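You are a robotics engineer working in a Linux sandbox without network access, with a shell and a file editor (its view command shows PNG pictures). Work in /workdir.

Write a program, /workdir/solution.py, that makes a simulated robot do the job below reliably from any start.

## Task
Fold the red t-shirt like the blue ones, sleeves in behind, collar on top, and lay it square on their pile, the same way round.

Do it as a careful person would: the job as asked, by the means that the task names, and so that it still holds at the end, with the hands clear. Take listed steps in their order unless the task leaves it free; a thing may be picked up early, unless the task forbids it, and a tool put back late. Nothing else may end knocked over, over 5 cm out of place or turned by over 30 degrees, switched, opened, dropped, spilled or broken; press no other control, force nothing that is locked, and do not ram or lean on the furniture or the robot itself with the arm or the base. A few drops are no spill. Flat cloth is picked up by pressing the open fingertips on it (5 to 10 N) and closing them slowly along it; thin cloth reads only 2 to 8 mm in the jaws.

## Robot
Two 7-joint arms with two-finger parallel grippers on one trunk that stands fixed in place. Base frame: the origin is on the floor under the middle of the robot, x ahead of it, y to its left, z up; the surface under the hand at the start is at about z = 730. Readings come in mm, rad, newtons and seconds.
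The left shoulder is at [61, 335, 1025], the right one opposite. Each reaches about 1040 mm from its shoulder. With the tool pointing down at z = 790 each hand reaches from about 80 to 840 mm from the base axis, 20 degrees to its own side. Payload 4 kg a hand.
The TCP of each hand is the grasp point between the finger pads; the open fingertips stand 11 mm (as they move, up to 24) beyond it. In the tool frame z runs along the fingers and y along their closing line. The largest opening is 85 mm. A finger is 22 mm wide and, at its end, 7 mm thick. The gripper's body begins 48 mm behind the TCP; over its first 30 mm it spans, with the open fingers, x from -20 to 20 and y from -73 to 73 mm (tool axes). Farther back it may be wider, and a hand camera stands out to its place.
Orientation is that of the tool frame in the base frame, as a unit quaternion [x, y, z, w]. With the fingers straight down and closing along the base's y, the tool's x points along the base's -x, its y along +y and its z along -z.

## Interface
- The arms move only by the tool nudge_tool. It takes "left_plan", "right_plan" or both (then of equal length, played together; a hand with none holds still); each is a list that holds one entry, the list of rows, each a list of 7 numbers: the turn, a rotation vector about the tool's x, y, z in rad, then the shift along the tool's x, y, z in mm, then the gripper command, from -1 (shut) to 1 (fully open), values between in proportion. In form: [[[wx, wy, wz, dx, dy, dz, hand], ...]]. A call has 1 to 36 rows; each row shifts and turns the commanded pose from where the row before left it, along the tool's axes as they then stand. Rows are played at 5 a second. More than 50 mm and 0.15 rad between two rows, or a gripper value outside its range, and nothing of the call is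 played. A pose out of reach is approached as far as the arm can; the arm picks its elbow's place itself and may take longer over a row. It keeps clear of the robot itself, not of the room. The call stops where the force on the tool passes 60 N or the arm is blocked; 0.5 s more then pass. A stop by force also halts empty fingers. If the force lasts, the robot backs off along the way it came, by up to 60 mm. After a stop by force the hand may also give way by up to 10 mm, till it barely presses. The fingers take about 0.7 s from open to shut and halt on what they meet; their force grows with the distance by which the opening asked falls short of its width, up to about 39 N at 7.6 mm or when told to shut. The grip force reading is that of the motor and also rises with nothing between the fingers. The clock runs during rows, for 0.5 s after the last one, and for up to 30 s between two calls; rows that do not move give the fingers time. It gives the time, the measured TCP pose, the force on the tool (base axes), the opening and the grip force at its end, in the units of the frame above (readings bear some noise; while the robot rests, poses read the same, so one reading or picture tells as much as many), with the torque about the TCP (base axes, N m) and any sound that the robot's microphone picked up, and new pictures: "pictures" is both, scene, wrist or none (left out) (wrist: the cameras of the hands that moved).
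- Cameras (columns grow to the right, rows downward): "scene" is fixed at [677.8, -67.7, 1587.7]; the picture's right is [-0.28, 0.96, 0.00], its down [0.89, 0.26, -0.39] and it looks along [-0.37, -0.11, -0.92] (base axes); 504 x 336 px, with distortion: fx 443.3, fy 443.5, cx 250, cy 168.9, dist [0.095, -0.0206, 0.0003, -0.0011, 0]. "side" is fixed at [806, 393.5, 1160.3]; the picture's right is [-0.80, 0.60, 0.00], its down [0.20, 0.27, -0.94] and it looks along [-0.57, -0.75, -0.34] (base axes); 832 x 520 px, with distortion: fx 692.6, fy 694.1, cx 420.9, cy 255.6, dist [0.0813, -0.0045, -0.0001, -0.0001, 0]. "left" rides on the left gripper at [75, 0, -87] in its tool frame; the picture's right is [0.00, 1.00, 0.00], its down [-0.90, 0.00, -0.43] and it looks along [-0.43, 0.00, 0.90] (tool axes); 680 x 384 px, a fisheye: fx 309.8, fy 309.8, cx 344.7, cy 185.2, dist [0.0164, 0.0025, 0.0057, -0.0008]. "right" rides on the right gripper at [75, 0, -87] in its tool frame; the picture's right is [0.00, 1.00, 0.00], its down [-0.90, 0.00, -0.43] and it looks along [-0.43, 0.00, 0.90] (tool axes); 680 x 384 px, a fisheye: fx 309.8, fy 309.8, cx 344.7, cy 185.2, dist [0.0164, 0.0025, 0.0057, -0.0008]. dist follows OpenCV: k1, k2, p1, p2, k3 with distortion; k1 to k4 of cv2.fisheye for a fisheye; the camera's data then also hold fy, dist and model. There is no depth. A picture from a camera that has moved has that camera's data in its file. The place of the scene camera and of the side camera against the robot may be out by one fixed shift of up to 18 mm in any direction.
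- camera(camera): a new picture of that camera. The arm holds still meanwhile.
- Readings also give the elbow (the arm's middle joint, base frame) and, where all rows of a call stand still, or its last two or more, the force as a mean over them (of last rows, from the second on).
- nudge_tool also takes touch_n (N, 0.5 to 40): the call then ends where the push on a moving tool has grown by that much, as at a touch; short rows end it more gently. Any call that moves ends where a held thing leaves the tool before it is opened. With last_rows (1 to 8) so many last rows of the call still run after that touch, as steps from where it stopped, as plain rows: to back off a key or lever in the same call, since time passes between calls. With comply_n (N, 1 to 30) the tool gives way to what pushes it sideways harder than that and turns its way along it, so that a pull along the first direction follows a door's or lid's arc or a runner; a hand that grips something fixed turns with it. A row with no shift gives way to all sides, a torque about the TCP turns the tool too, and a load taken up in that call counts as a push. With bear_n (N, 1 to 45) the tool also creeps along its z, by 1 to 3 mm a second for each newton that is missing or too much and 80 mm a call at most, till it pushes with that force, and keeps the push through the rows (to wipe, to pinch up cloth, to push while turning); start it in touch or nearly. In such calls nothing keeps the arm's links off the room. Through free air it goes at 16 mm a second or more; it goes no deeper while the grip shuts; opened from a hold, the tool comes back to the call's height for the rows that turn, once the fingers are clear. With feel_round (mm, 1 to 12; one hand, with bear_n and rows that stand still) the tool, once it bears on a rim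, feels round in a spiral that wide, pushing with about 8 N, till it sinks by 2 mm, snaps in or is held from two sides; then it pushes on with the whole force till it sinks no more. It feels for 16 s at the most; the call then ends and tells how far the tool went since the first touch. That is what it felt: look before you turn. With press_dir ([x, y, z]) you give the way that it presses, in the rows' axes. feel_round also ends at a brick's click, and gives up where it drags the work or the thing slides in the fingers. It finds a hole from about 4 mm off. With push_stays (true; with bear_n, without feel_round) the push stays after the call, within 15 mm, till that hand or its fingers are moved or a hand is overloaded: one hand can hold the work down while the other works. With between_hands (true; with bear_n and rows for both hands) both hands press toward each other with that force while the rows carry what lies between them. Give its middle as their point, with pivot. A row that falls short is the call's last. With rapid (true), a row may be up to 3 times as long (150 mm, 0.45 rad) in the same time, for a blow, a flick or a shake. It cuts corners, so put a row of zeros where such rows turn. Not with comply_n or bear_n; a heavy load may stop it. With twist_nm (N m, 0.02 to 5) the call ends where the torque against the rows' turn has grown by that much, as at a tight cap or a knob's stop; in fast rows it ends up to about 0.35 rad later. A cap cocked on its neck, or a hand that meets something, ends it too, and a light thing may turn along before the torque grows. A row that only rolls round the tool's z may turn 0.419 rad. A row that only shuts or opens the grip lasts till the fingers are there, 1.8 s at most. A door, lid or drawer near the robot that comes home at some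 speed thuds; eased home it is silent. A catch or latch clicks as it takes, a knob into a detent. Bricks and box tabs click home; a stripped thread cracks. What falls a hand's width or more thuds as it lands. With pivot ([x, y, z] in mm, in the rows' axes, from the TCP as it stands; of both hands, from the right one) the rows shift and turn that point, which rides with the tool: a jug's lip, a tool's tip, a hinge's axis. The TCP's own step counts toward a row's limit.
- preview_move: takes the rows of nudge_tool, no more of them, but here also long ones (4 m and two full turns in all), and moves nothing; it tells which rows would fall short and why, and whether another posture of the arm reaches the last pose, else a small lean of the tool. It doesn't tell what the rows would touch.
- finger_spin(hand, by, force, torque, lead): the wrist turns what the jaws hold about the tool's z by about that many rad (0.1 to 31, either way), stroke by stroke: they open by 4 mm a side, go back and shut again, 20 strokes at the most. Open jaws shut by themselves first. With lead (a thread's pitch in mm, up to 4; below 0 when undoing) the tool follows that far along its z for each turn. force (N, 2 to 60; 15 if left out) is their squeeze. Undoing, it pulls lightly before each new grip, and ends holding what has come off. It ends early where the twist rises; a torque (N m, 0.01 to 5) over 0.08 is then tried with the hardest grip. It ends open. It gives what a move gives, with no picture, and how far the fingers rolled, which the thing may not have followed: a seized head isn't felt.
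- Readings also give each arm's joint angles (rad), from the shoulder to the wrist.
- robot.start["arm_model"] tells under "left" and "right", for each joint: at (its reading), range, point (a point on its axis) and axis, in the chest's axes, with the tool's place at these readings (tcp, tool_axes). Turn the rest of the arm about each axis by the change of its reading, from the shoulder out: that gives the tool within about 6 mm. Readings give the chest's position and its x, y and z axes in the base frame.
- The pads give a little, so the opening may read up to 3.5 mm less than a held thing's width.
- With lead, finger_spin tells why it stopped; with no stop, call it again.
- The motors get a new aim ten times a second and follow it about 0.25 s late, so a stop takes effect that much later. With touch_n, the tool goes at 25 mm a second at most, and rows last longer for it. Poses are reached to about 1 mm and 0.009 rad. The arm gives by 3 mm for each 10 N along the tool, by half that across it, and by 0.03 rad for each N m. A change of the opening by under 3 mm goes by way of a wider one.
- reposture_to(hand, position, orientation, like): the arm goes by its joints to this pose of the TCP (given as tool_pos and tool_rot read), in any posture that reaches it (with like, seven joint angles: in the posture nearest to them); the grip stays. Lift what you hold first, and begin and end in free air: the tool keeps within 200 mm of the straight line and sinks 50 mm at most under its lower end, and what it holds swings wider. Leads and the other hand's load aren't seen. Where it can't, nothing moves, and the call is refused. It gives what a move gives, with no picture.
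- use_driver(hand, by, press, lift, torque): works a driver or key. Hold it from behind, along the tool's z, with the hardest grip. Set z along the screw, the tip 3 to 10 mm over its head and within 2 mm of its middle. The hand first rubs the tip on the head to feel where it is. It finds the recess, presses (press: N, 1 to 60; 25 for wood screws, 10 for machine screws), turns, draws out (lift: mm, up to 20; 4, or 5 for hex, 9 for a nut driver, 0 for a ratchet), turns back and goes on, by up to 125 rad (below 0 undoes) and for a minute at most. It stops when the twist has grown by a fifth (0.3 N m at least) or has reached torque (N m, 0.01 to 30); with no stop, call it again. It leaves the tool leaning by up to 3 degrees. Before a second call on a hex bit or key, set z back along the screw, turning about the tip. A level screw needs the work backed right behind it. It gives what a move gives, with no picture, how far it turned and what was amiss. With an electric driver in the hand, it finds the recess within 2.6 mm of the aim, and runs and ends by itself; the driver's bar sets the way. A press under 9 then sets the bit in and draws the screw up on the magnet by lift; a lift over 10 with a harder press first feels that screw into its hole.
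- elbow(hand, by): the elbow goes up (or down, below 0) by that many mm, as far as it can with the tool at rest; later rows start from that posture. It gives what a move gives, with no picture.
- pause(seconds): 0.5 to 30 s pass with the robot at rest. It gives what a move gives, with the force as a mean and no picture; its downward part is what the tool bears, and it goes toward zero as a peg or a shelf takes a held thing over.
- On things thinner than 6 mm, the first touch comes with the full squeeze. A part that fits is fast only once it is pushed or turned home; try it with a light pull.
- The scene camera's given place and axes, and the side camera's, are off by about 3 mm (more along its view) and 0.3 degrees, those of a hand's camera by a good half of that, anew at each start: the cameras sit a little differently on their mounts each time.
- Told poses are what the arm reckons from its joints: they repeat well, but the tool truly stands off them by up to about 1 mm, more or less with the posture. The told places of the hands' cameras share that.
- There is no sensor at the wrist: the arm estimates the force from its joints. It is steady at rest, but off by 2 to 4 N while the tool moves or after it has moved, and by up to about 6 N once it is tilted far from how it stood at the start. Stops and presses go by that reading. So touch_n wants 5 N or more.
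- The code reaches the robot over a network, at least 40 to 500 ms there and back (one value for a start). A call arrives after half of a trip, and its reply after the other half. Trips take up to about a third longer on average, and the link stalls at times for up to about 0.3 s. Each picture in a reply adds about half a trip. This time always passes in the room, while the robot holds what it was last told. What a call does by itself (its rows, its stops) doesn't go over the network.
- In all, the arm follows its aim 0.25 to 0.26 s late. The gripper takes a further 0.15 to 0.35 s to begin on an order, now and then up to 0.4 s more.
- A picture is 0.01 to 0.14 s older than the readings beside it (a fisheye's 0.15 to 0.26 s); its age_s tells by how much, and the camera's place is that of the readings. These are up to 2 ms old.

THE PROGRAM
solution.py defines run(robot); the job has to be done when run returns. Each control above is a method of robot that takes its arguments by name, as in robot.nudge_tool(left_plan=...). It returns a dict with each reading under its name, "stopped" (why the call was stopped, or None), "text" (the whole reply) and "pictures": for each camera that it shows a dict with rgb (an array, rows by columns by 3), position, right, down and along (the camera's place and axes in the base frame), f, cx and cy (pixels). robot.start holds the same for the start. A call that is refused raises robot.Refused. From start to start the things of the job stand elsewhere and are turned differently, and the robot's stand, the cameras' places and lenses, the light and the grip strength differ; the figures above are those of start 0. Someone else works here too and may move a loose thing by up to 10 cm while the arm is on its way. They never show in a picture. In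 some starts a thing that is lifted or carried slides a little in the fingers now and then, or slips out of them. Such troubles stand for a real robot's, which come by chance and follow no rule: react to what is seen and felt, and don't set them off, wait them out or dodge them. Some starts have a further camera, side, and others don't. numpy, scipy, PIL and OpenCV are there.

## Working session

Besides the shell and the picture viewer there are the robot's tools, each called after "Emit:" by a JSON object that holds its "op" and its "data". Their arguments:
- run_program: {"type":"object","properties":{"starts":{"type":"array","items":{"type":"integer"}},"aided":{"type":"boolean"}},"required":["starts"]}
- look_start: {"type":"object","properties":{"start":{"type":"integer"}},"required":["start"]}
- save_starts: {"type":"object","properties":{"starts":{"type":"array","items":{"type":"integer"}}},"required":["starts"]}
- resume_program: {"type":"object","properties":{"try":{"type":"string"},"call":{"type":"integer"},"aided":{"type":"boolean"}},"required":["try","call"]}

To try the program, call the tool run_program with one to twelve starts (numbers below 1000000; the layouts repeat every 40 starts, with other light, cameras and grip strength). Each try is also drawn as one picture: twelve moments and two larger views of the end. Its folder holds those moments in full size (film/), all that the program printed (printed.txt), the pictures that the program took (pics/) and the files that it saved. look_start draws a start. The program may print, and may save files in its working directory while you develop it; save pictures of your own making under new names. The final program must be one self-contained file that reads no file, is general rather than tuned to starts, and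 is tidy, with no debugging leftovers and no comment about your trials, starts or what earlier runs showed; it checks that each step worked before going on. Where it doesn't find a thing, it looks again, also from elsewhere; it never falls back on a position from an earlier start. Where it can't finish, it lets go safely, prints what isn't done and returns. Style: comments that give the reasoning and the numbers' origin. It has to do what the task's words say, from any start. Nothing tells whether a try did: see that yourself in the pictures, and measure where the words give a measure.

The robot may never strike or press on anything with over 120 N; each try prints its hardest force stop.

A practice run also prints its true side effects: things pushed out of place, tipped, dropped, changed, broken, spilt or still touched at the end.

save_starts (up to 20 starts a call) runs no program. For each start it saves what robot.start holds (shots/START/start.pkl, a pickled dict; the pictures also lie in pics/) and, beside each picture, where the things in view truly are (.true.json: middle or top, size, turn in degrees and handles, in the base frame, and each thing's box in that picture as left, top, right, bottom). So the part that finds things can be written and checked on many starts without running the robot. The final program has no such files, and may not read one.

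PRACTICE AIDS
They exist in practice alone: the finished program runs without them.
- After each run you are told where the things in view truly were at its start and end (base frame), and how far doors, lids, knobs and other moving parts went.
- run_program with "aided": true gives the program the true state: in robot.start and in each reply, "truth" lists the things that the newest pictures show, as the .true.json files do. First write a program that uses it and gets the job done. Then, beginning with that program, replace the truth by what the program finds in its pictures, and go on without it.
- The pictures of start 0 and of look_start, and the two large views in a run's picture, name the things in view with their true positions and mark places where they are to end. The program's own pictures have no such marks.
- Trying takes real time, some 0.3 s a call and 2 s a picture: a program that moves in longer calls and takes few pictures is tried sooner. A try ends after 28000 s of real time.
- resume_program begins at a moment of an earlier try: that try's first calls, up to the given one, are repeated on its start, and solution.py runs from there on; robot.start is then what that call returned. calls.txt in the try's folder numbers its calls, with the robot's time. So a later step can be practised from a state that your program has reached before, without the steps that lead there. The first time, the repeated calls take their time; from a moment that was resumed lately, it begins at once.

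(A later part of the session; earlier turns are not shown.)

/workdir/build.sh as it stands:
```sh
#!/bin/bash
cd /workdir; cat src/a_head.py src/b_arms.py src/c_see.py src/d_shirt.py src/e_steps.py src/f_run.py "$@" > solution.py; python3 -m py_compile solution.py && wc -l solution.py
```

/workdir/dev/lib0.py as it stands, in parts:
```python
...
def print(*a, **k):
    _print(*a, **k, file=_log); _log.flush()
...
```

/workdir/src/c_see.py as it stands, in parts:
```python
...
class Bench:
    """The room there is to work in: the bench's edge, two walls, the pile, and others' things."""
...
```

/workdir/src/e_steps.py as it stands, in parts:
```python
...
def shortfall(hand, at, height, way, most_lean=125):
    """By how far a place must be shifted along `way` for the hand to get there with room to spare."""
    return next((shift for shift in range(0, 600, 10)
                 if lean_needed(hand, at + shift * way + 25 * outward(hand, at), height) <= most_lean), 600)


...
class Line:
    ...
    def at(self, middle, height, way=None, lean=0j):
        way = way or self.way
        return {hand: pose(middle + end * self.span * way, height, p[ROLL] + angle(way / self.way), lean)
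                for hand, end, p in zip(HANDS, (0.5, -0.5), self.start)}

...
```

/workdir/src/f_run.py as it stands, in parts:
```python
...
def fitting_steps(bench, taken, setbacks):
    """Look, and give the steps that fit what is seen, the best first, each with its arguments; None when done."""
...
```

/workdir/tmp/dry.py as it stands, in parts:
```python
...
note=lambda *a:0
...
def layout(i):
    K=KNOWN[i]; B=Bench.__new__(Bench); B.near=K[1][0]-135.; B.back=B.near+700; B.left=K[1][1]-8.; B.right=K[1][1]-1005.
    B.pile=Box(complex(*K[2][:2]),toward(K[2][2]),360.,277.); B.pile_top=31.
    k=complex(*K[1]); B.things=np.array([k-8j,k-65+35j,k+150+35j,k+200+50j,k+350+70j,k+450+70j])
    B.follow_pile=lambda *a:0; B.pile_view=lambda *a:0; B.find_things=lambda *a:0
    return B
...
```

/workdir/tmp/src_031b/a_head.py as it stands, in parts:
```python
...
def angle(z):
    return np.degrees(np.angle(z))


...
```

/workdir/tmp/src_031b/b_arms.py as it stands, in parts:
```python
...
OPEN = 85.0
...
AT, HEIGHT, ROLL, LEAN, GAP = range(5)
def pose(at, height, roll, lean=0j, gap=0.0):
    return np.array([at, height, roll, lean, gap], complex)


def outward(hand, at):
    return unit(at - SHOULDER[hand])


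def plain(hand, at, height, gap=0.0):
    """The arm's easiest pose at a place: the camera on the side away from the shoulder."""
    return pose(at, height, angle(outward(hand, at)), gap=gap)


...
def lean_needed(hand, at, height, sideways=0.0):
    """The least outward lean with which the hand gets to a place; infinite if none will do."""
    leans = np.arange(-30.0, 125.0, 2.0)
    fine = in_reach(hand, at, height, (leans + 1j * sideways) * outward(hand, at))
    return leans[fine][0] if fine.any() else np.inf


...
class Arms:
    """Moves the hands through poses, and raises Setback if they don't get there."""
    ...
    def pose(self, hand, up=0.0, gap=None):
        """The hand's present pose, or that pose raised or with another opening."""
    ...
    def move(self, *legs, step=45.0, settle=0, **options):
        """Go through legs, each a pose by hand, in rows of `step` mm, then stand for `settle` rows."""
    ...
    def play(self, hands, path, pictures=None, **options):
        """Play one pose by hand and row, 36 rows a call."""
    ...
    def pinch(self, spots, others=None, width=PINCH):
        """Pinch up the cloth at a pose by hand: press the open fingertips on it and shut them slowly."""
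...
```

View /workdir/tmp/a.png

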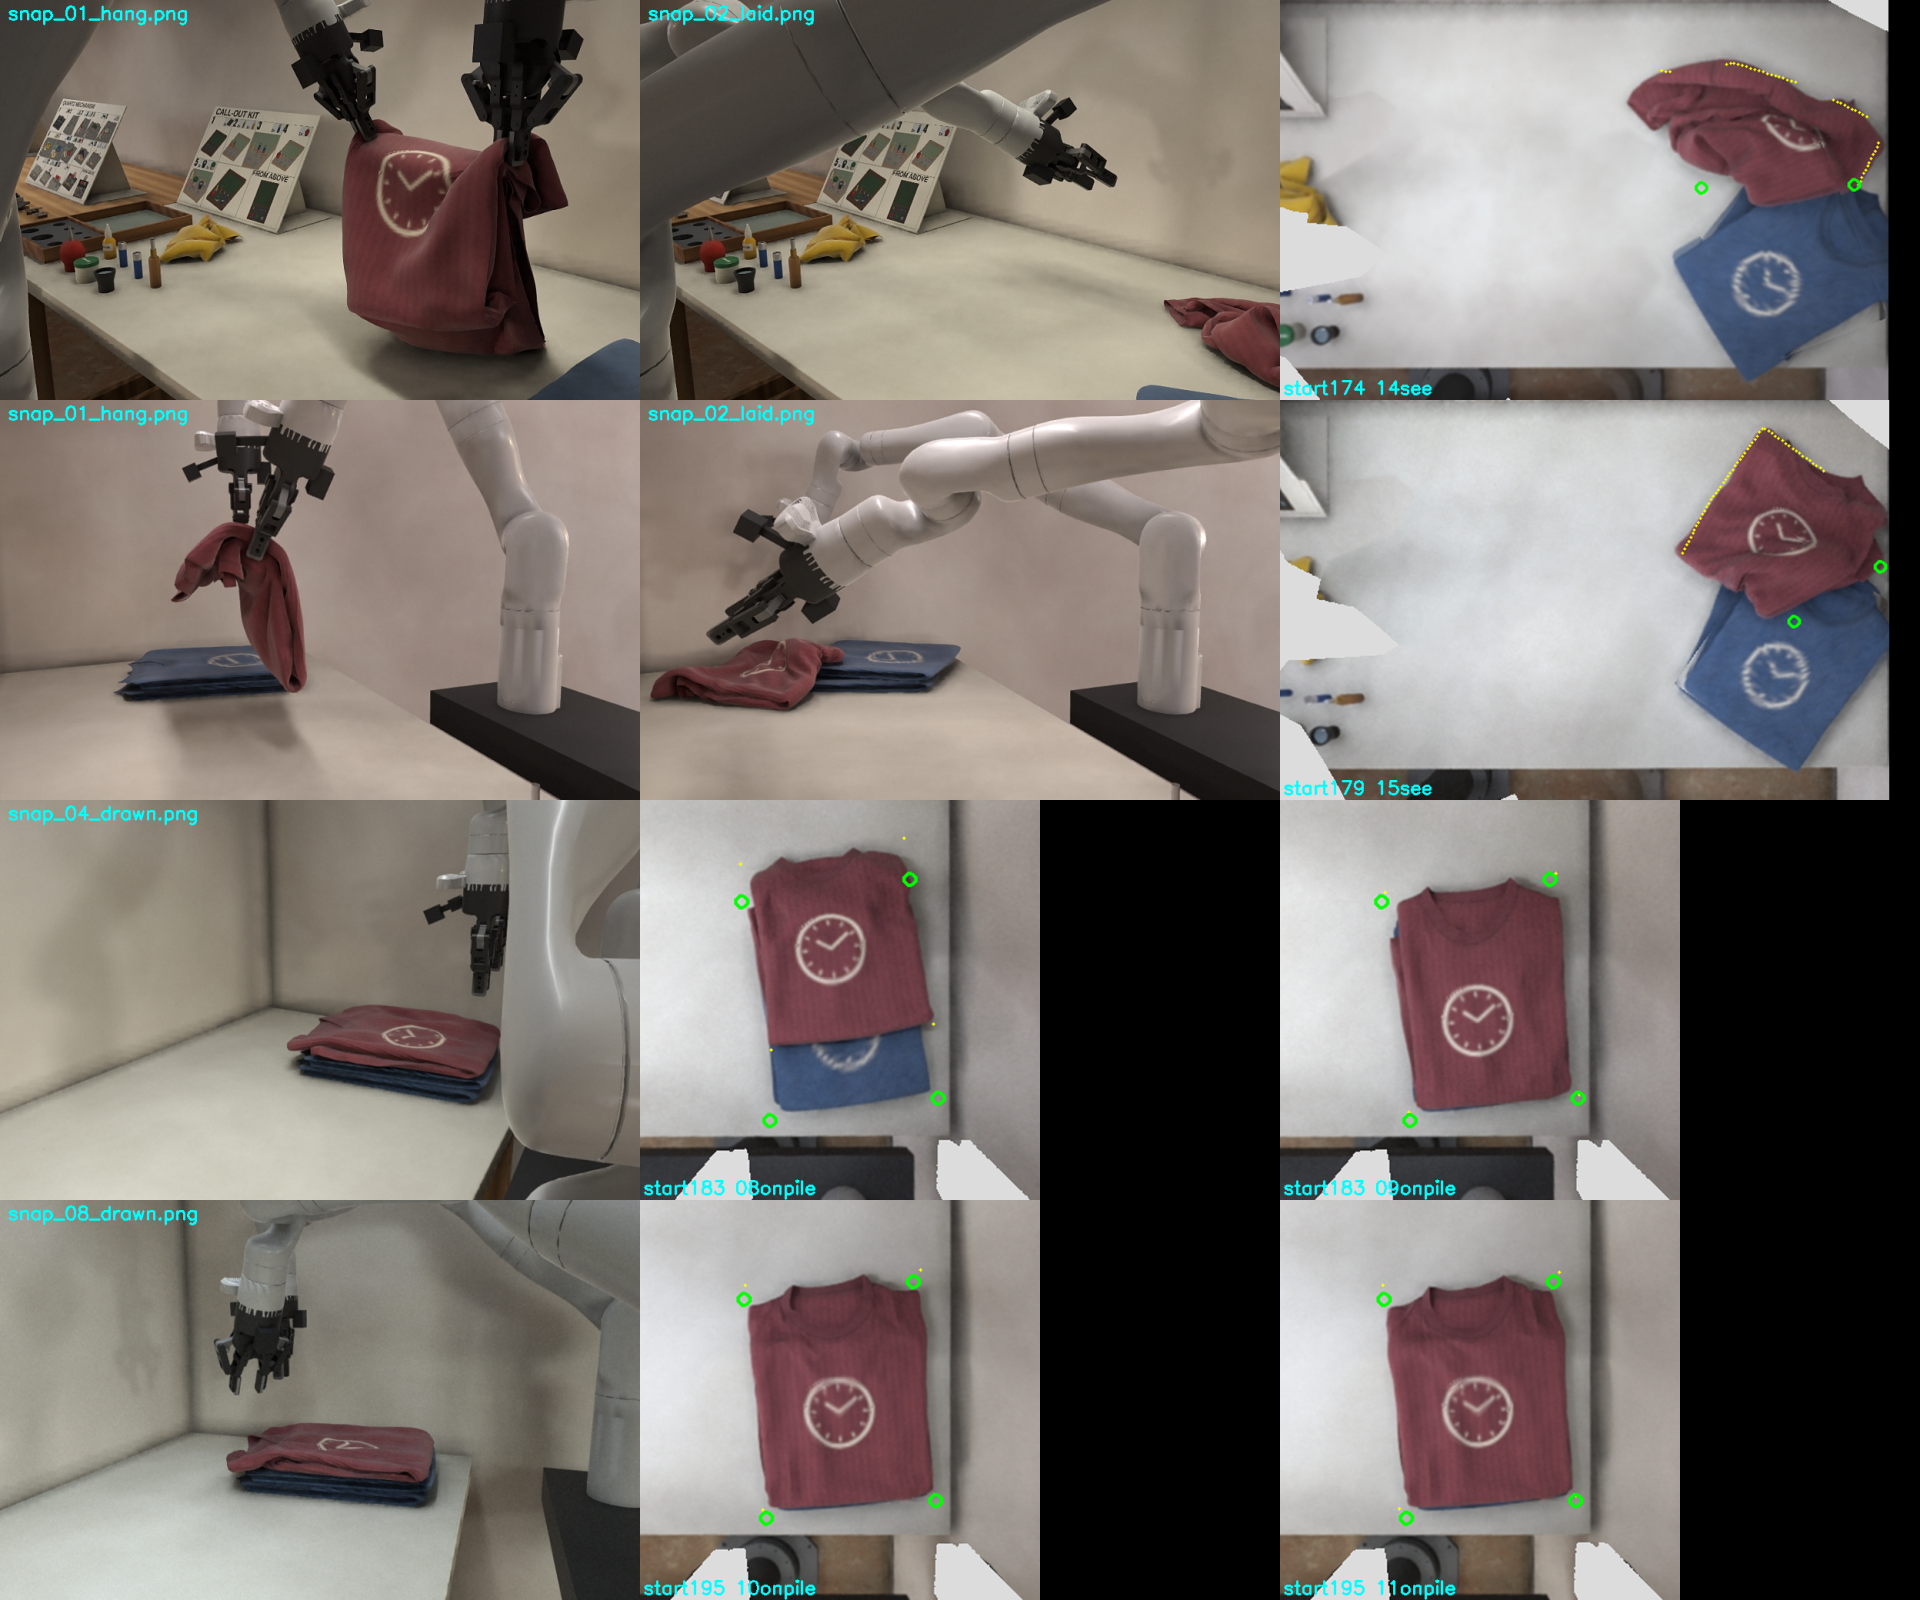

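```bash
cd /workdir; cp -r src tmp/src_032; cat > dev/expS.py <<'E'
def T(arms, tag):
    try: r = arms.robot.camera(camera="side"); 
    except arms.robot.Refused: r = arms.robot.camera(camera="scene")
    T.n = getattr(T, "n", 0) + 1
    cv2.imwrite(f"snap_{T.n:02d}_{tag}.png", list(r["pictures"].values())[0]["rgb"][..., ::-1])
    tr = [t for t in r.get("truth") or [] if "red t" in t["name"]]
    if not tr:
        r = arms.robot.camera(camera="scene"); tr = [t for t in r.get("truth") or [] if "red t" in t["name"]]
    for t in tr: note("   T", tag, [int(c[2] - 730) for c in t["own_corners"] + [t["neck"]]], np.array(t["own_corners"], int)[:, :2].tolist())
def shake(arms, way, up=0, pattern=(1, 1, -1, -1), amp=75, n=3):
    p = arms.pose("right")
    offs = list(pattern) * n + [0, 0]
    ps = [p + pose(amp * k * way, amp * k * up, 0) for k in offs]
    lean = max(lean_needed("right", q[AT], q[HEIGHT].real) for q in ps)
    if lean > abs(p[LEAN]):
        p = pose(p[AT], p[HEIGHT], p[ROLL], lean * outward("right", p[AT])); arms.move({"right": p})
        ps = [p + pose(amp * k * way, amp * k * up, 0) for k in offs]
    arms.play(["right"], [[q] for q in ps + [p] * 8], rapid=True)
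def run(robot):
    arms = Arms(robot); bench = Bench(arms)
    step, corner = next(fitting_steps(bench, [], 0))
    kind = int(abs(bench.pile.middle.real) // 1) % 3
    hang = complex(bench.near + 320, bench.left - 330)
    hang -= 1j * shortfall("right", hang + 80, 825, -1j)
    aside = complex(hang.real - 60, max(hang.imag, corner[AT].imag) + 450)
    try:
        arms.pinch({"right": corner}, others={"left": plain("left", aside, 370, OPEN)})
        arms.move({"right": arms.pose("right", up=150)}, {"right": plain("right", hang, 815)}, settle=3)
        T(arms, "hang")
        for k in ([0, 1], [1, 0], [2, 0])[kind]:
            if k == 0: shake(arms, 1)
            if k == 1: shake(arms, 1j)
            if k == 2: shake(arms, 1, pattern=(1, -1, -1, 1, 1, -1), n=2) if 0 else shake(arms, 1, pattern=(1, 0, -1, -1, 0, 1), amp=140, n=2)
            T(arms, "xyX"[k])
    except Setback as why:
        note("SETBACK", why)
E
./build.sh dev/expS.py; cat > tmp/t13.py <<'E'
import sys; sys.argv=['x']; __name__='x'
exec(open('/workdir/tmp/dry.py').read())
out=[]
for i in range(40):
    B=layout(i); p=B.pile; f=lambda e:shortfall("left",p.at(complex(e,122)),56,1j*p.way,most_lean=66)
    out.append((f(155),f(80),f(20),i,np.round(p.middle),round(angle(p.way)),B.near,round(p.middle.imag-B.right)))
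for o in sorted(out,key=lambda o:o[:4])[::-1][:16]: print(o)
E
python3 tmp/t13.py
```

```text
1278 solution.py
(290, 190, 130, 14, np.complex128(561-710j), -10, 296.0, 225)
(220, 170, 130, 19, np.complex128(470-790j), -3, 246.0, 195)
(160, 90, 50, 6, np.complex128(441-712j), -9, 196.0, 223)
(40, 0, 0, 17, np.complex128(531-594j), 1, 246.0, 191)
(0, 0, 0, 39, np.complex128(487-530j), 6, 246.0, 205)
(0, 0, 0, 38, np.complex128(481-438j), 2, 196.0, 247)
(0, 0, 0, 37, np.complex128(611-309j), -8, 296.0, 226)
(0, 0, 0, 36, np.complex128(489-376j), 7, 196.0, 209)
(0, 0, 0, 35, np.complex128(534-327j), 6, 296.0, 208)
(0, 0, 0, 34, np.complex128(697-267j), -3, 346.0, 218)
(0, 0, 0, 33, np.complex128(534-308j), -2, 246.0, 227)
(0, 0, 0, 32, np.complex128(499-366j), -5, 246.0, 219)
(0, 0, 0, 31, np.complex128(487-468j), -5, 246.0, 217)
(0, 0, 0, 30, np.complex128(459-461j), -2, 196.0, 224)
(0, 0, 0, 29, np.complex128(519-345j), 1, 296.0, 190)
(0, 0, 0, 28, np.complex128(435-485j), 1, 196.0, 200)
```

Emit:
{"op": "run_program", "data": {"starts": [160,164,168,171,180,190,174,137,148,163,183,195], "aided": true}}

```text
start 160: the program ran to its end; ended at 79 s after 22 calls; force stops 0; side effects: work shirt is still touched; picture: runs/033_start160/film.png
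truly, at the start (base frame, mm): red t-shirt middle [557.0, -108.0, 769.0], its own corners (two of the hem, then the upper outer ends) [[518.0, -235.0, 732.0], [540.0, -155.0, 732.0], [626.0, -119.0, 731.0], [439.0, -193.0, 731.0]], the middle of its top edge [562.0, 13.0, 732.0], 14% lying open; folded blue t-shirt middle [515.0, -469.0, 759.0], turned -91.0 degrees; folded blue t-shirt middle [532.0, -466.0, 739.0], turned -93.0 degrees
truly, at the end (base frame, mm): red t-shirt middle [598.0, -29.0, 1094.0], its own corners (two of the hem, then the upper outer ends) [[574.0, -26.0, 1543.0], [659.0, -100.0, 1107.0], [623.0, -19.0, 762.0], [678.0, -48.0, 1015.0]], the middle of its top edge [682.0, -44.0, 860.0], 6% lying open; duster middle [554.0, 433.0, 748.0], its own corners [[636.0, 497.0, 741.0], [645.0, 406.0, 737.0], [479.0, 439.0, 731.0], [536.0, 526.0, 731.0]], 25% lying open; blue cell middle [391.0, 455.0, 755.0], turned -90.0 degrees; blue cell middle [381.0, 380.0, 755.0], turned -90.0 degrees; winding key middle [381.0, 320.0, 774.0], turned -90.0 degrees; oil bottle middle [396.0, 520.0, 766.0], turned -90.0 degrees; dust blower middle [321.0, 510.0, 774.0], turned -90.0 degrees; grease pot middle [316.0, 440.0, 749.0], turned -90.0 degrees; eye loupe middle [316.0, 370.0, 748.0], turned -90.0 degrees

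start 164: the program ran to its end; ended at 72 s after 21 calls; force stops 0; side effects: work shirt is still touched; picture: runs/033_start164/film.png
truly, at the start (base frame, mm): red t-shirt middle [553.0, 100.0, 769.0], its own corners (two of the hem, then the upper outer ends) [[512.0, -26.0, 732.0], [535.0, 54.0, 732.0], [621.0, 89.0, 731.0], [434.0, 17.0, 731.0]], the middle of its top edge [560.0, 222.0, 732.0], 14% lying open; folded blue t-shirt middle [542.0, -266.0, 759.0], turned -92.0 degrees; folded blue t-shirt middle [559.0, -265.0, 739.0], turned -95.0 degrees; winding key middle [381.0, 520.0, 774.0], turned -90.0 degrees; blue cell middle [381.0, 580.0, 755.0], turned -90.0 degrees
truly, at the end (base frame, mm): red t-shirt middle [583.0, 213.0, 1149.0], its own corners (two of the hem, then the upper outer ends) [[563.0, 188.0, 1527.0], [519.0, 275.0, 1152.0], [602.0, 197.0, 818.0], [562.0, 284.0, 1063.0]], the middle of its top edge [649.0, 267.0, 919.0], 7% lying open; duster middle [554.0, 633.0, 748.0], its own corners [[635.0, 697.0, 741.0], [645.0, 606.0, 737.0], [479.0, 639.0, 731.0], [536.0, 726.0, 731.0]], 25% lying open; winding key middle [381.0, 520.0, 774.0], turned -90.0 degrees; dust blower middle [321.0, 710.0, 774.0], turned -90.0 degrees

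start 168: the program ran to its end; ended at 77 s after 22 calls; force stops 0; side effects: work shirt is still touched; picture: runs/033_start168/film.png
truly, at the start (base frame, mm): red t-shirt middle [501.0, 31.0, 769.0], its own corners (two of the hem, then the upper outer ends) [[402.0, -57.0, 732.0], [462.0, 0.0, 732.0], [554.0, -13.0, 731.0], [356.0, 20.0, 731.0]], the middle of its top edge [568.0, 132.0, 732.0], 14% lying open; winding key middle [431.0, 470.0, 774.0], turned -90.0 degrees; folded blue t-shirt middle [602.0, -303.0, 759.0], turned -93.0 degrees; folded blue t-shirt middle [619.0, -303.0, 739.0], turned -96.0 degrees; blue cell middle [431.0, 530.0, 755.0], turned -90.0 degrees; eye loupe middle [366.0, 520.0, 748.0], turned -90.0 degrees
truly, at the end (base frame, mm): red t-shirt middle [620.0, 164.0, 1128.0], its own corners (two of the hem, then the upper outer ends) [[614.0, 133.0, 1526.0], [568.0, 150.0, 1115.0], [624.0, 163.0, 801.0], [602.0, 146.0, 1037.0]], the middle of its top edge [600.0, 212.0, 893.0], 7% lying open; duster middle [604.0, 583.0, 748.0], its own corners [[685.0, 647.0, 741.0], [695.0, 556.0, 737.0], [529.0, 589.0, 731.0], [586.0, 676.0, 731.0]], 25% lying open; blue cell middle [431.0, 530.0, 755.0], turned -90.0 degrees; winding key middle [431.0, 470.0, 774.0], turned -90.0 degrees; dust blower middle [371.0, 660.0, 774.0], turned -90.0 degrees; eye loupe middle [366.0, 520.0, 748.0], turned -90.0 degrees

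start 171: the program ran to its end; ended at 71 s after 21 calls; force stops 0; side effects: work shirt is still touched; picture: runs/033_start171/film.png
truly, at the start (base frame, mm): red t-shirt middle [536.0, 109.0, 769.0], its own corners (two of the hem, then the upper outer ends) [[460.0, 1.0, 732.0], [505.0, 70.0, 732.0], [598.0, 78.0, 731.0], [398.0, 66.0, 731.0]], the middle of its top edge [579.0, 222.0, 732.0], 14% lying open; folded blue t-shirt middle [491.0, -278.0, 759.0], turned -84.0 degrees; folded blue t-shirt middle [505.0, -267.0, 739.0], turned -87.0 degrees; winding key middle [381.0, 520.0, 774.0], turned -90.0 degrees; blue cell middle [381.0, 580.0, 755.0], turned -90.0 degrees; eye loupe middle [316.0, 570.0, 748.0], turned -90.0 degrees
truly, at the end (base frame, mm): red t-shirt middle [606.0, 216.0, 1146.0], its own corners (two of the hem, then the upper outer ends) [[571.0, 187.0, 1524.0], [601.0, 139.0, 1135.0], [675.0, 225.0, 823.0], [555.0, 277.0, 1058.0]], the middle of its top edge [604.0, 280.0, 912.0], 7% lying open; duster middle [554.0, 633.0, 748.0], its own corners [[636.0, 697.0, 741.0], [645.0, 606.0, 737.0], [480.0, 639.0, 731.0], [536.0, 726.0, 731.0]], 25% lying open; blue cell middle [391.0, 655.0, 755.0], turned -90.0 degrees; blue cell middle [381.0, 580.0, 755.0], turned -90.0 degrees; winding key middle [381.0, 520.0, 774.0], turned -90.0 degrees; dust blower middle [321.0, 710.0, 774.0], turned -90.0 degrees; grease pot middle [316.0, 640.0, 749.0], turned -90.0 degrees; eye loupe middle [316.0, 570.0, 748.0], turned -90.0 degrees

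start 180: the program ran to its end; ended at 70 s after 21 calls; force stops 0; side effects: work shirt is still touched; picture: runs/033_start180/film.png
truly, at the start (base frame, mm): red t-shirt middle [439.0, -281.0, 769.0], its own corners (two of the hem, then the upper outer ends) [[408.0, -410.0, 732.0], [425.0, -329.0, 732.0], [508.0, -287.0, 731.0], [326.0, -373.0, 731.0]], the middle of its top edge [437.0, -160.0, 732.0], 14% lying open; folded blue t-shirt middle [402.0, -607.0, 759.0], turned -89.0 degrees; folded blue t-shirt middle [419.0, -602.0, 739.0], turned -92.0 degrees; winding key middle [331.0, 170.0, 774.0], turned -90.0 degrees; duster middle [504.0, 283.0, 748.0], its own corners [[586.0, 347.0, 741.0], [595.0, 256.0, 737.0], [430.0, 289.0, 731.0], [486.0, 376.0, 731.0]], 25% lying open; blue cell middle [331.0, 230.0, 755.0], turned -90.0 degrees
truly, at the end (base frame, mm): red t-shirt middle [528.0, -185.0, 1088.0], its own corners (two of the hem, then the upper outer ends) [[534.0, -188.0, 1545.0], [591.0, -195.0, 1091.0], [518.0, -178.0, 759.0], [568.0, -234.0, 994.0]], the middle of its top edge [536.0, -189.0, 841.0], 6% lying open; duster middle [504.0, 283.0, 748.0], its own corners [[586.0, 347.0, 741.0], [595.0, 256.0, 737.0], [430.0, 289.0, 731.0], [486.0, 376.0, 731.0]], 25% lying open; blue cell middle [341.0, 305.0, 755.0], turned -90.0 degrees; blue cell middle [331.0, 230.0, 755.0], turned -90.0 degrees; winding key middle [331.0, 170.0, 774.0], turned -90.0 degrees; grease pot middle [266.0, 290.0, 749.0], turned -90.0 degrees; eye loupe middle [266.0, 220.0, 748.0], turned -90.0 degrees

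start 190: the program ran to its end; ended at 78 s after 21 calls; force stops 0; side effects: work shirt is still touched; picture: runs/033_start190/film.png
truly, at the start (base frame, mm): red t-shirt middle [519.0, -100.0, 769.0], its own corners (two of the hem, then the upper outer ends) [[450.0, -213.0, 732.0], [491.0, -141.0, 732.0], [583.0, -127.0, 731.0], [384.0, -153.0, 731.0]], the middle of its top edge [554.0, 16.0, 732.0], 14% lying open; folded blue t-shirt middle [459.0, -461.0, 759.0], turned -92.0 degrees; folded blue t-shirt middle [476.0, -460.0, 739.0], turned -94.0 degrees
truly, at the end (base frame, mm): red t-shirt middle [564.0, -6.0, 1145.0], its own corners (two of the hem, then the upper outer ends) [[521.0, -21.0, 1523.0], [523.0, 33.0, 1124.0], [617.0, -60.0, 817.0], [527.0, 78.0, 1056.0]], the middle of its top edge [648.0, 19.0, 909.0], 8% lying open; duster middle [504.0, 433.0, 748.0], its own corners [[586.0, 497.0, 741.0], [595.0, 406.0, 737.0], [429.0, 439.0, 731.0], [486.0, 526.0, 731.0]], 25% lying open; blue cell middle [341.0, 455.0, 755.0], turned -90.0 degrees; winding key middle [331.0, 320.0, 774.0], turned -90.0 degrees

start 174: the program ran to its end; ended at 79 s after 22 calls; force stops 0; side effects: work shirt is still touched; picture: runs/033_start174/film.png
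truly, at the start (base frame, mm): red t-shirt middle [549.0, -368.0, 769.0], its own corners (two of the hem, then the upper outer ends) [[540.0, -500.0, 732.0], [543.0, -418.0, 732.0], [618.0, -362.0, 731.0], [454.0, -477.0, 731.0]], the middle of its top edge [527.0, -249.0, 732.0], 14% lying open; winding key middle [431.0, 70.0, 774.0], turned -90.0 degrees; blue cell middle [431.0, 130.0, 755.0], turned -90.0 degrees; eye loupe middle [366.0, 120.0, 748.0], turned -90.0 degrees; folded blue t-shirt middle [561.0, -710.0, 759.0], turned -100.0 degrees
truly, at the end (base frame, mm): red t-shirt middle [597.0, -276.0, 1093.0], its own corners (two of the hem, then the upper outer ends) [[620.0, -267.0, 1549.0], [667.0, -298.0, 1093.0], [555.0, -285.0, 766.0], [638.0, -344.0, 1000.0]], the middle of its top edge [544.0, -321.0, 853.0], 7% lying open; duster middle [604.0, 183.0, 748.0], its own corners [[686.0, 247.0, 741.0], [695.0, 156.0, 737.0], [530.0, 189.0, 731.0], [586.0, 276.0, 731.0]], 25% lying open; blue cell middle [441.0, 205.0, 755.0], turned -90.0 degrees; blue cell middle [431.0, 130.0, 755.0], turned -90.0 degrees; oil bottle middle [446.0, 270.0, 766.0], turned -90.0 degrees; winding key middle [431.0, 70.0, 774.0], turned -90.0 degrees; dust blower middle [371.0, 260.0, 774.0], turned -90.0 degrees; grease pot middle [366.0, 190.0, 749.0], turned -90.0 degrees; eye loupe middle [366.0, 120.0, 748.0], turned -90.0 degrees

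start 137: the program ran to its end; ended at 77 s after 21 calls; force stops 0; side effects: work shirt is still touched; picture: runs/033_start137/film.png
truly, at the start (base frame, mm): red t-shirt middle [474.0, -204.0, 769.0], its own corners (two of the hem, then the upper outer ends) [[375.0, -292.0, 732.0], [435.0, -235.0, 732.0], [527.0, -248.0, 731.0], [329.0, -215.0, 731.0]], the middle of its top edge [541.0, -103.0, 732.0], 14% lying open; folded blue t-shirt middle [532.0, -594.0, 759.0], turned -89.0 degrees; folded blue t-shirt middle [549.0, -589.0, 739.0], turned -92.0 degrees; winding key middle [381.0, 220.0, 774.0], turned -90.0 degrees; blue cell middle [381.0, 280.0, 755.0], turned -90.0 degrees; eye loupe middle [316.0, 270.0, 748.0], turned -90.0 degrees
truly, at the end (base frame, mm): red t-shirt middle [589.0, -156.0, 1141.0], its own corners (two of the hem, then the upper outer ends) [[569.0, -180.0, 1535.0], [548.0, -111.0, 1128.0], [572.0, -168.0, 809.0], [571.0, -66.0, 1064.0]], the middle of its top edge [661.0, -132.0, 909.0], 6% lying open; winding key middle [381.0, 220.0, 774.0], turned -90.0 degrees; duster middle [554.0, 333.0, 748.0], its own corners [[636.0, 397.0, 741.0], [645.0, 306.0, 737.0], [480.0, 339.0, 731.0], [536.0, 426.0, 731.0]], 25% lying open

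start 148: the program ran to its end; ended at 78 s after 21 calls; force stops 0; side effects: work shirt is still touched; picture: runs/033_start148/film.png
truly, at the start (base frame, mm): red t-shirt middle [416.0, -115.0, 769.0], its own corners (two of the hem, then the upper outer ends) [[341.0, -224.0, 732.0], [385.0, -155.0, 732.0], [478.0, -145.0, 731.0], [278.0, -161.0, 731.0]], the middle of its top edge [456.0, 0.0, 732.0], 14% lying open; folded blue t-shirt middle [435.0, -485.0, 759.0], turned -89.0 degrees; folded blue t-shirt middle [452.0, -481.0, 739.0], turned -92.0 degrees; winding key middle [331.0, 320.0, 774.0], turned -90.0 degrees; blue cell middle [331.0, 380.0, 755.0], turned -90.0 degrees; eye loupe middle [266.0, 370.0, 748.0], turned -90.0 degrees
truly, at the end (base frame, mm): red t-shirt middle [546.0, -19.0, 1142.0], its own corners (two of the hem, then the upper outer ends) [[526.0, 49.0, 1031.0], [494.0, 53.0, 797.0], [604.0, -85.0, 865.0], [533.0, 0.0, 1524.0]], the middle of its top edge [562.0, 56.0, 1176.0], 9% lying open; duster middle [504.0, 433.0, 748.0], its own corners [[586.0, 497.0, 741.0], [595.0, 406.0, 737.0], [430.0, 439.0, 731.0], [486.0, 526.0, 731.0]], 25% lying open; blue cell middle [341.0, 455.0, 755.0], turned -90.0 degrees

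start 163: the program ran to its end; ended at 74 s after 21 calls; force stops 0; side effects: work shirt is still touched; picture: runs/033_start163/film.png
truly, at the start (base frame, mm): red t-shirt middle [546.0, -11.0, 769.0], its own corners (two of the hem, then the upper outer ends) [[495.0, -133.0, 732.0], [524.0, -56.0, 732.0], [613.0, -27.0, 731.0], [420.0, -83.0, 731.0]], the middle of its top edge [562.0, 110.0, 732.0], 14% lying open; folded blue t-shirt middle [539.0, -388.0, 759.0], turned -87.0 degrees; folded blue t-shirt middle [554.0, -380.0, 739.0], turned -90.0 degrees; winding key middle [381.0, 420.0, 774.0], turned -90.0 degrees; blue cell middle [381.0, 480.0, 755.0], turned -90.0 degrees
truly, at the end (base frame, mm): red t-shirt middle [587.0, 63.0, 1144.0], its own corners (two of the hem, then the upper outer ends) [[570.0, 45.0, 1525.0], [519.0, 66.0, 1134.0], [592.0, 30.0, 813.0], [569.0, 140.0, 1057.0]], the middle of its top edge [623.0, 113.0, 907.0], 6% lying open; duster middle [554.0, 533.0, 748.0], its own corners [[636.0, 597.0, 741.0], [645.0, 506.0, 737.0], [479.0, 539.0, 731.0], [536.0, 626.0, 731.0]], 25% lying open; blue cell middle [381.0, 480.0, 755.0], turned -90.0 degrees; winding key middle [381.0, 420.0, 774.0], turned -90.0 degrees

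start 183: the program ran to its end; ended at 75 s after 22 calls; force stops 0; side effects: work shirt is still touched; picture: runs/033_start183/film.png
truly, at the start (base frame, mm): red t-shirt middle [434.0, 46.0, 769.0], its own corners (two of the hem, then the upper outer ends) [[409.0, -84.0, 732.0], [422.0, -3.0, 732.0], [503.0, 43.0, 731.0], [326.0, -51.0, 731.0]], the middle of its top edge [427.0, 167.0, 732.0], 14% lying open; folded blue t-shirt middle [438.0, -327.0, 759.0], turned -82.0 degrees; folded blue t-shirt middle [452.0, -313.0, 739.0], turned -85.0 degrees; winding key middle [331.0, 470.0, 774.0], turned -90.0 degrees
truly, at the end (base frame, mm): red t-shirt middle [535.0, 147.0, 1136.0], its own corners (two of the hem, then the upper outer ends) [[520.0, 133.0, 1533.0], [485.0, 155.0, 1117.0], [541.0, 110.0, 805.0], [545.0, 217.0, 1048.0]], the middle of its top edge [549.0, 193.0, 897.0], 6% lying open; duster middle [504.0, 583.0, 748.0], its own corners [[585.0, 647.0, 741.0], [595.0, 556.0, 737.0], [429.0, 589.0, 731.0], [486.0, 676.0, 731.0]], 25% lying open; blue cell middle [341.0, 605.0, 755.0], turned -90.0 degrees; blue cell middle [331.0, 530.0, 755.0], turned -90.0 degrees; oil bottle middle [346.0, 670.0, 766.0], turned -90.0 degrees; winding key middle [331.0, 470.0, 774.0], turned -90.0 degrees; dust blower middle [271.0, 660.0, 774.0], turned -90.0 degrees; grease pot middle [266.0, 590.0, 749.0], turned -90.0 degrees; eye loupe middle [266.0, 520.0, 748.0], turned -90.0 degrees

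start 195: the program ran to its end; ended at 87 s after 21 calls; force stops 0; side effects: work shirt is still touched; picture: runs/033_start195/film.png
truly, at the start (base frame, mm): red t-shirt middle [586.0, 65.0, 769.0], its own corners (two of the hem, then the upper outer ends) [[496.0, -33.0, 732.0], [550.0, 30.0, 732.0], [643.0, 26.0, 731.0], [443.0, 39.0, 731.0]], the middle of its top edge [642.0, 172.0, 732.0], 14% lying open; folded blue t-shirt middle [534.0, -327.0, 759.0], turned -84.0 degrees; folded blue t-shirt middle [548.0, -315.0, 739.0], turned -86.0 degrees; winding key middle [431.0, 470.0, 774.0], turned -90.0 degrees; blue cell middle [431.0, 530.0, 755.0], turned -90.0 degrees; eye loupe middle [366.0, 520.0, 748.0], turned -90.0 degrees
truly, at the end (base frame, mm): red t-shirt middle [599.0, 144.0, 1123.0], its own corners (two of the hem, then the upper outer ends) [[617.0, 132.0, 1522.0], [567.0, 96.0, 1113.0], [589.0, 112.0, 798.0], [535.0, 185.0, 1039.0]], the middle of its top edge [548.0, 139.0, 880.0], 7% lying open; duster middle [604.0, 583.0, 748.0], its own corners [[685.0, 647.0, 741.0], [695.0, 556.0, 737.0], [529.0, 589.0, 731.0], [586.0, 676.0, 731.0]], 25% lying open; winding key middle [431.0, 470.0, 774.0], turned -90.0 degrees; dust blower middle [371.0, 660.0, 774.0], turned -90.0 degrees
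```

```bash
cd /workdir; for d in runs/033_*; do echo $d; grep -E "^   T |SETBACK" $d/log.txt | cut -c1-60; done; tail -12 runs/033_start160/log.txt | cut -c1-200
```

```text
runs/033_start137
   T hang [804, 396, 85, 332, 178] [[569, -180], [558, -131]
   T x [805, 398, 89, 327, 199] [[569, -180], [569, -114], [
   T y [805, 399, 80, 336, 178] [[569, -180], [544, -108], [
runs/033_start148
   T hang [307, 82, 135, 789, 446] [[476, 54], [437, 48], [5
   T X [307, 79, 133, 793, 447] [[479, 56], [431, 72], [561,
   T x [301, 69, 134, 794, 446] [[515, 48], [471, 63], [597,
runs/033_start160
   T hang [813, 372, 45, 275, 125] [[575, -26], [636, -85], 
   T y [812, 365, 40, 270, 122] [[575, -26], [633, -49], [56
   T x [813, 373, 29, 280, 125] [[574, -26], [634, -103], [5
runs/033_start163
   T hang [794, 404, 90, 330, 183] [[569, 45], [540, 66], [6
   T x [795, 401, 98, 328, 190] [[570, 45], [573, 82], [731,
   T y [795, 405, 82, 329, 180] [[570, 45], [521, 77], [597,
runs/033_start164
   T hang [796, 414, 98, 338, 190] [[561, 186], [504, 193], 
   T x [796, 419, 100, 335, 208] [[563, 188], [564, 274], [7
   T y [797, 423, 88, 334, 190] [[563, 188], [521, 279], [60
runs/033_start168
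   T hang [795, 402, 87, 323, 180] [[615, 132], [548, 137], 
   T x [796, 390, 83, 315, 169] [[616, 134], [597, 135], [70
   T y [796, 386, 74, 307, 166] [[614, 133], [566, 170], [61
runs/033_start171
   T hang [794, 409, 92, 330, 182] [[570, 185], [504, 169], 
   T y [794, 407, 94, 333, 188] [[570, 187], [516, 180], [62
   T x [794, 405, 92, 329, 182] [[571, 187], [596, 141], [66
runs/033_start174
   T hang [818, 374, 42, 273, 132] [[622, -268], [643, -317]
   T y [818, 364, 36, 269, 122] [[621, -267], [674, -272], [
   T x [819, 373, 34, 275, 120] [[621, -267], [715, -285], [
runs/033_start180
   T hang [813, 357, 38, 268, 122] [[535, -187], [535, -210]
   T X [815, 354, 37, 264, 125] [[534, -188], [519, -196], [
   T x [815, 359, 29, 263, 110] [[534, -188], [575, -199], [
runs/033_start183
   T hang [803, 411, 91, 327, 179] [[518, 131], [449, 161], 
   T x [804, 389, 88, 325, 176] [[519, 132], [523, 147], [67
   T y [803, 387, 75, 320, 168] [[520, 133], [490, 164], [54
runs/033_start190
   T hang [797, 403, 89, 327, 178] [[521, -27], [491, 26], [
   T X [797, 403, 88, 328, 180] [[523, -25], [507, 43], [566
   T x [794, 398, 99, 332, 198] [[521, -21], [563, 48], [693
runs/033_start195
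   T hang [791, 388, 67, 304, 152] [[612, 129], [539, 91], [
   T X [792, 386, 69, 305, 150] [[616, 132], [569, 88], [674
   T x [792, 378, 70, 303, 148] [[617, 132], [624, 97], [697
SEE box (555.2-120.6j) 63.4 273.7 215.6 sticks [ 8.9 20.6 14.3] print off (153.7+81.2j) 20.2
   start (514.6-230.1j) 12 
  #13 nudge t=46.9 real=74 L(505,417,369) r11 l0 o85.1 F1 sw6 R(514,-229,16) r-74 l0 o35.2 F2 sw6 ey-278
  #14 nudge t=52.9 real=179 L(505,417,369) r11 l0 o85.1 F1 sw6 R(516,-228,5) r-74 l1 o4.0 F7 sw6 ey-276
  #15 nudge t=60.1 real=265 L(505,417,369) r11 l0 o85.1 F1 sw6 R(571,-28,808) r31 l66 o4.0 F3 sw15 ey-300
   T hang [813, 372, 45, 275, 125] [[575, -26], [636, -85], [591, -26], [616, -70]]
  #16 nudge t=61.7 real=277 L(505,417,369) r11 l0 o85.1 F1 sw6 R(572,-28,809) r31 l70 o4.0 F2 sw12 ey-319
  #17 nudge t=70.0 real=354 L(505,417,369) r11 l0 o85.1 F2 sw6 R(570,-28,808) r31 l70 o4.0 F2 sw15 ey-323
   T y [812, 365, 40, 270, 122] [[575, -26], [633, -49], [565, 15], [596, -37]]
  #18 nudge t=71.3 real=368 L(505,417,369) r11 l0 o85.1 F2 sw6 R(571,-28,808) r31 l72 o4.0 F1 sw12 ey-327
  #19 nudge t=78.3 real=451 L(505,417,369) r11 l0 o85.1 F3 sw6 R(569,-28,808) r31 l72 o4.0 F2 sw12 ey-329
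   T x [813, 373, 29, 280, 125] [[574, -26], [634, -103], [587, -13], [658, -47]]
```

```bash
cd /workdir; ls; ls runs | tail -30; wc -l src/*.py; cat build.sh; ./build.sh; wc -l solution.py
```

```text
__pycache__
build.sh
dev
pics
runs
shots
solution.py
src
start0
tmp
030_start138
030_start146
030_start148
030_start154
030_start157
031_start91
032_start160
032_start163
032_start164
032_start168
032_start171
032_start174
032_start179
032_start180
032_start183
032_start190
032_start191
032_start195
033_start137
033_start148
033_start160
033_start163
033_start164
033_start168
033_start171
033_start174
033_start180
033_start183
033_start190
033_start195
   49 src/a_head.py
  251 src/b_arms.py
  298 src/c_see.py
  184 src/d_shirt.py
  363 src/e_steps.py
   97 src/f_run.py
 1242 total
#!/bin/bash
cd /workdir; cat src/a_head.py src/b_arms.py src/c_see.py src/d_shirt.py src/e_steps.py src/f_run.py "$@" > solution.py; python3 -m py_compile solution.py && wc -l solution.py
1242 solution.py
1242 solution.py
```

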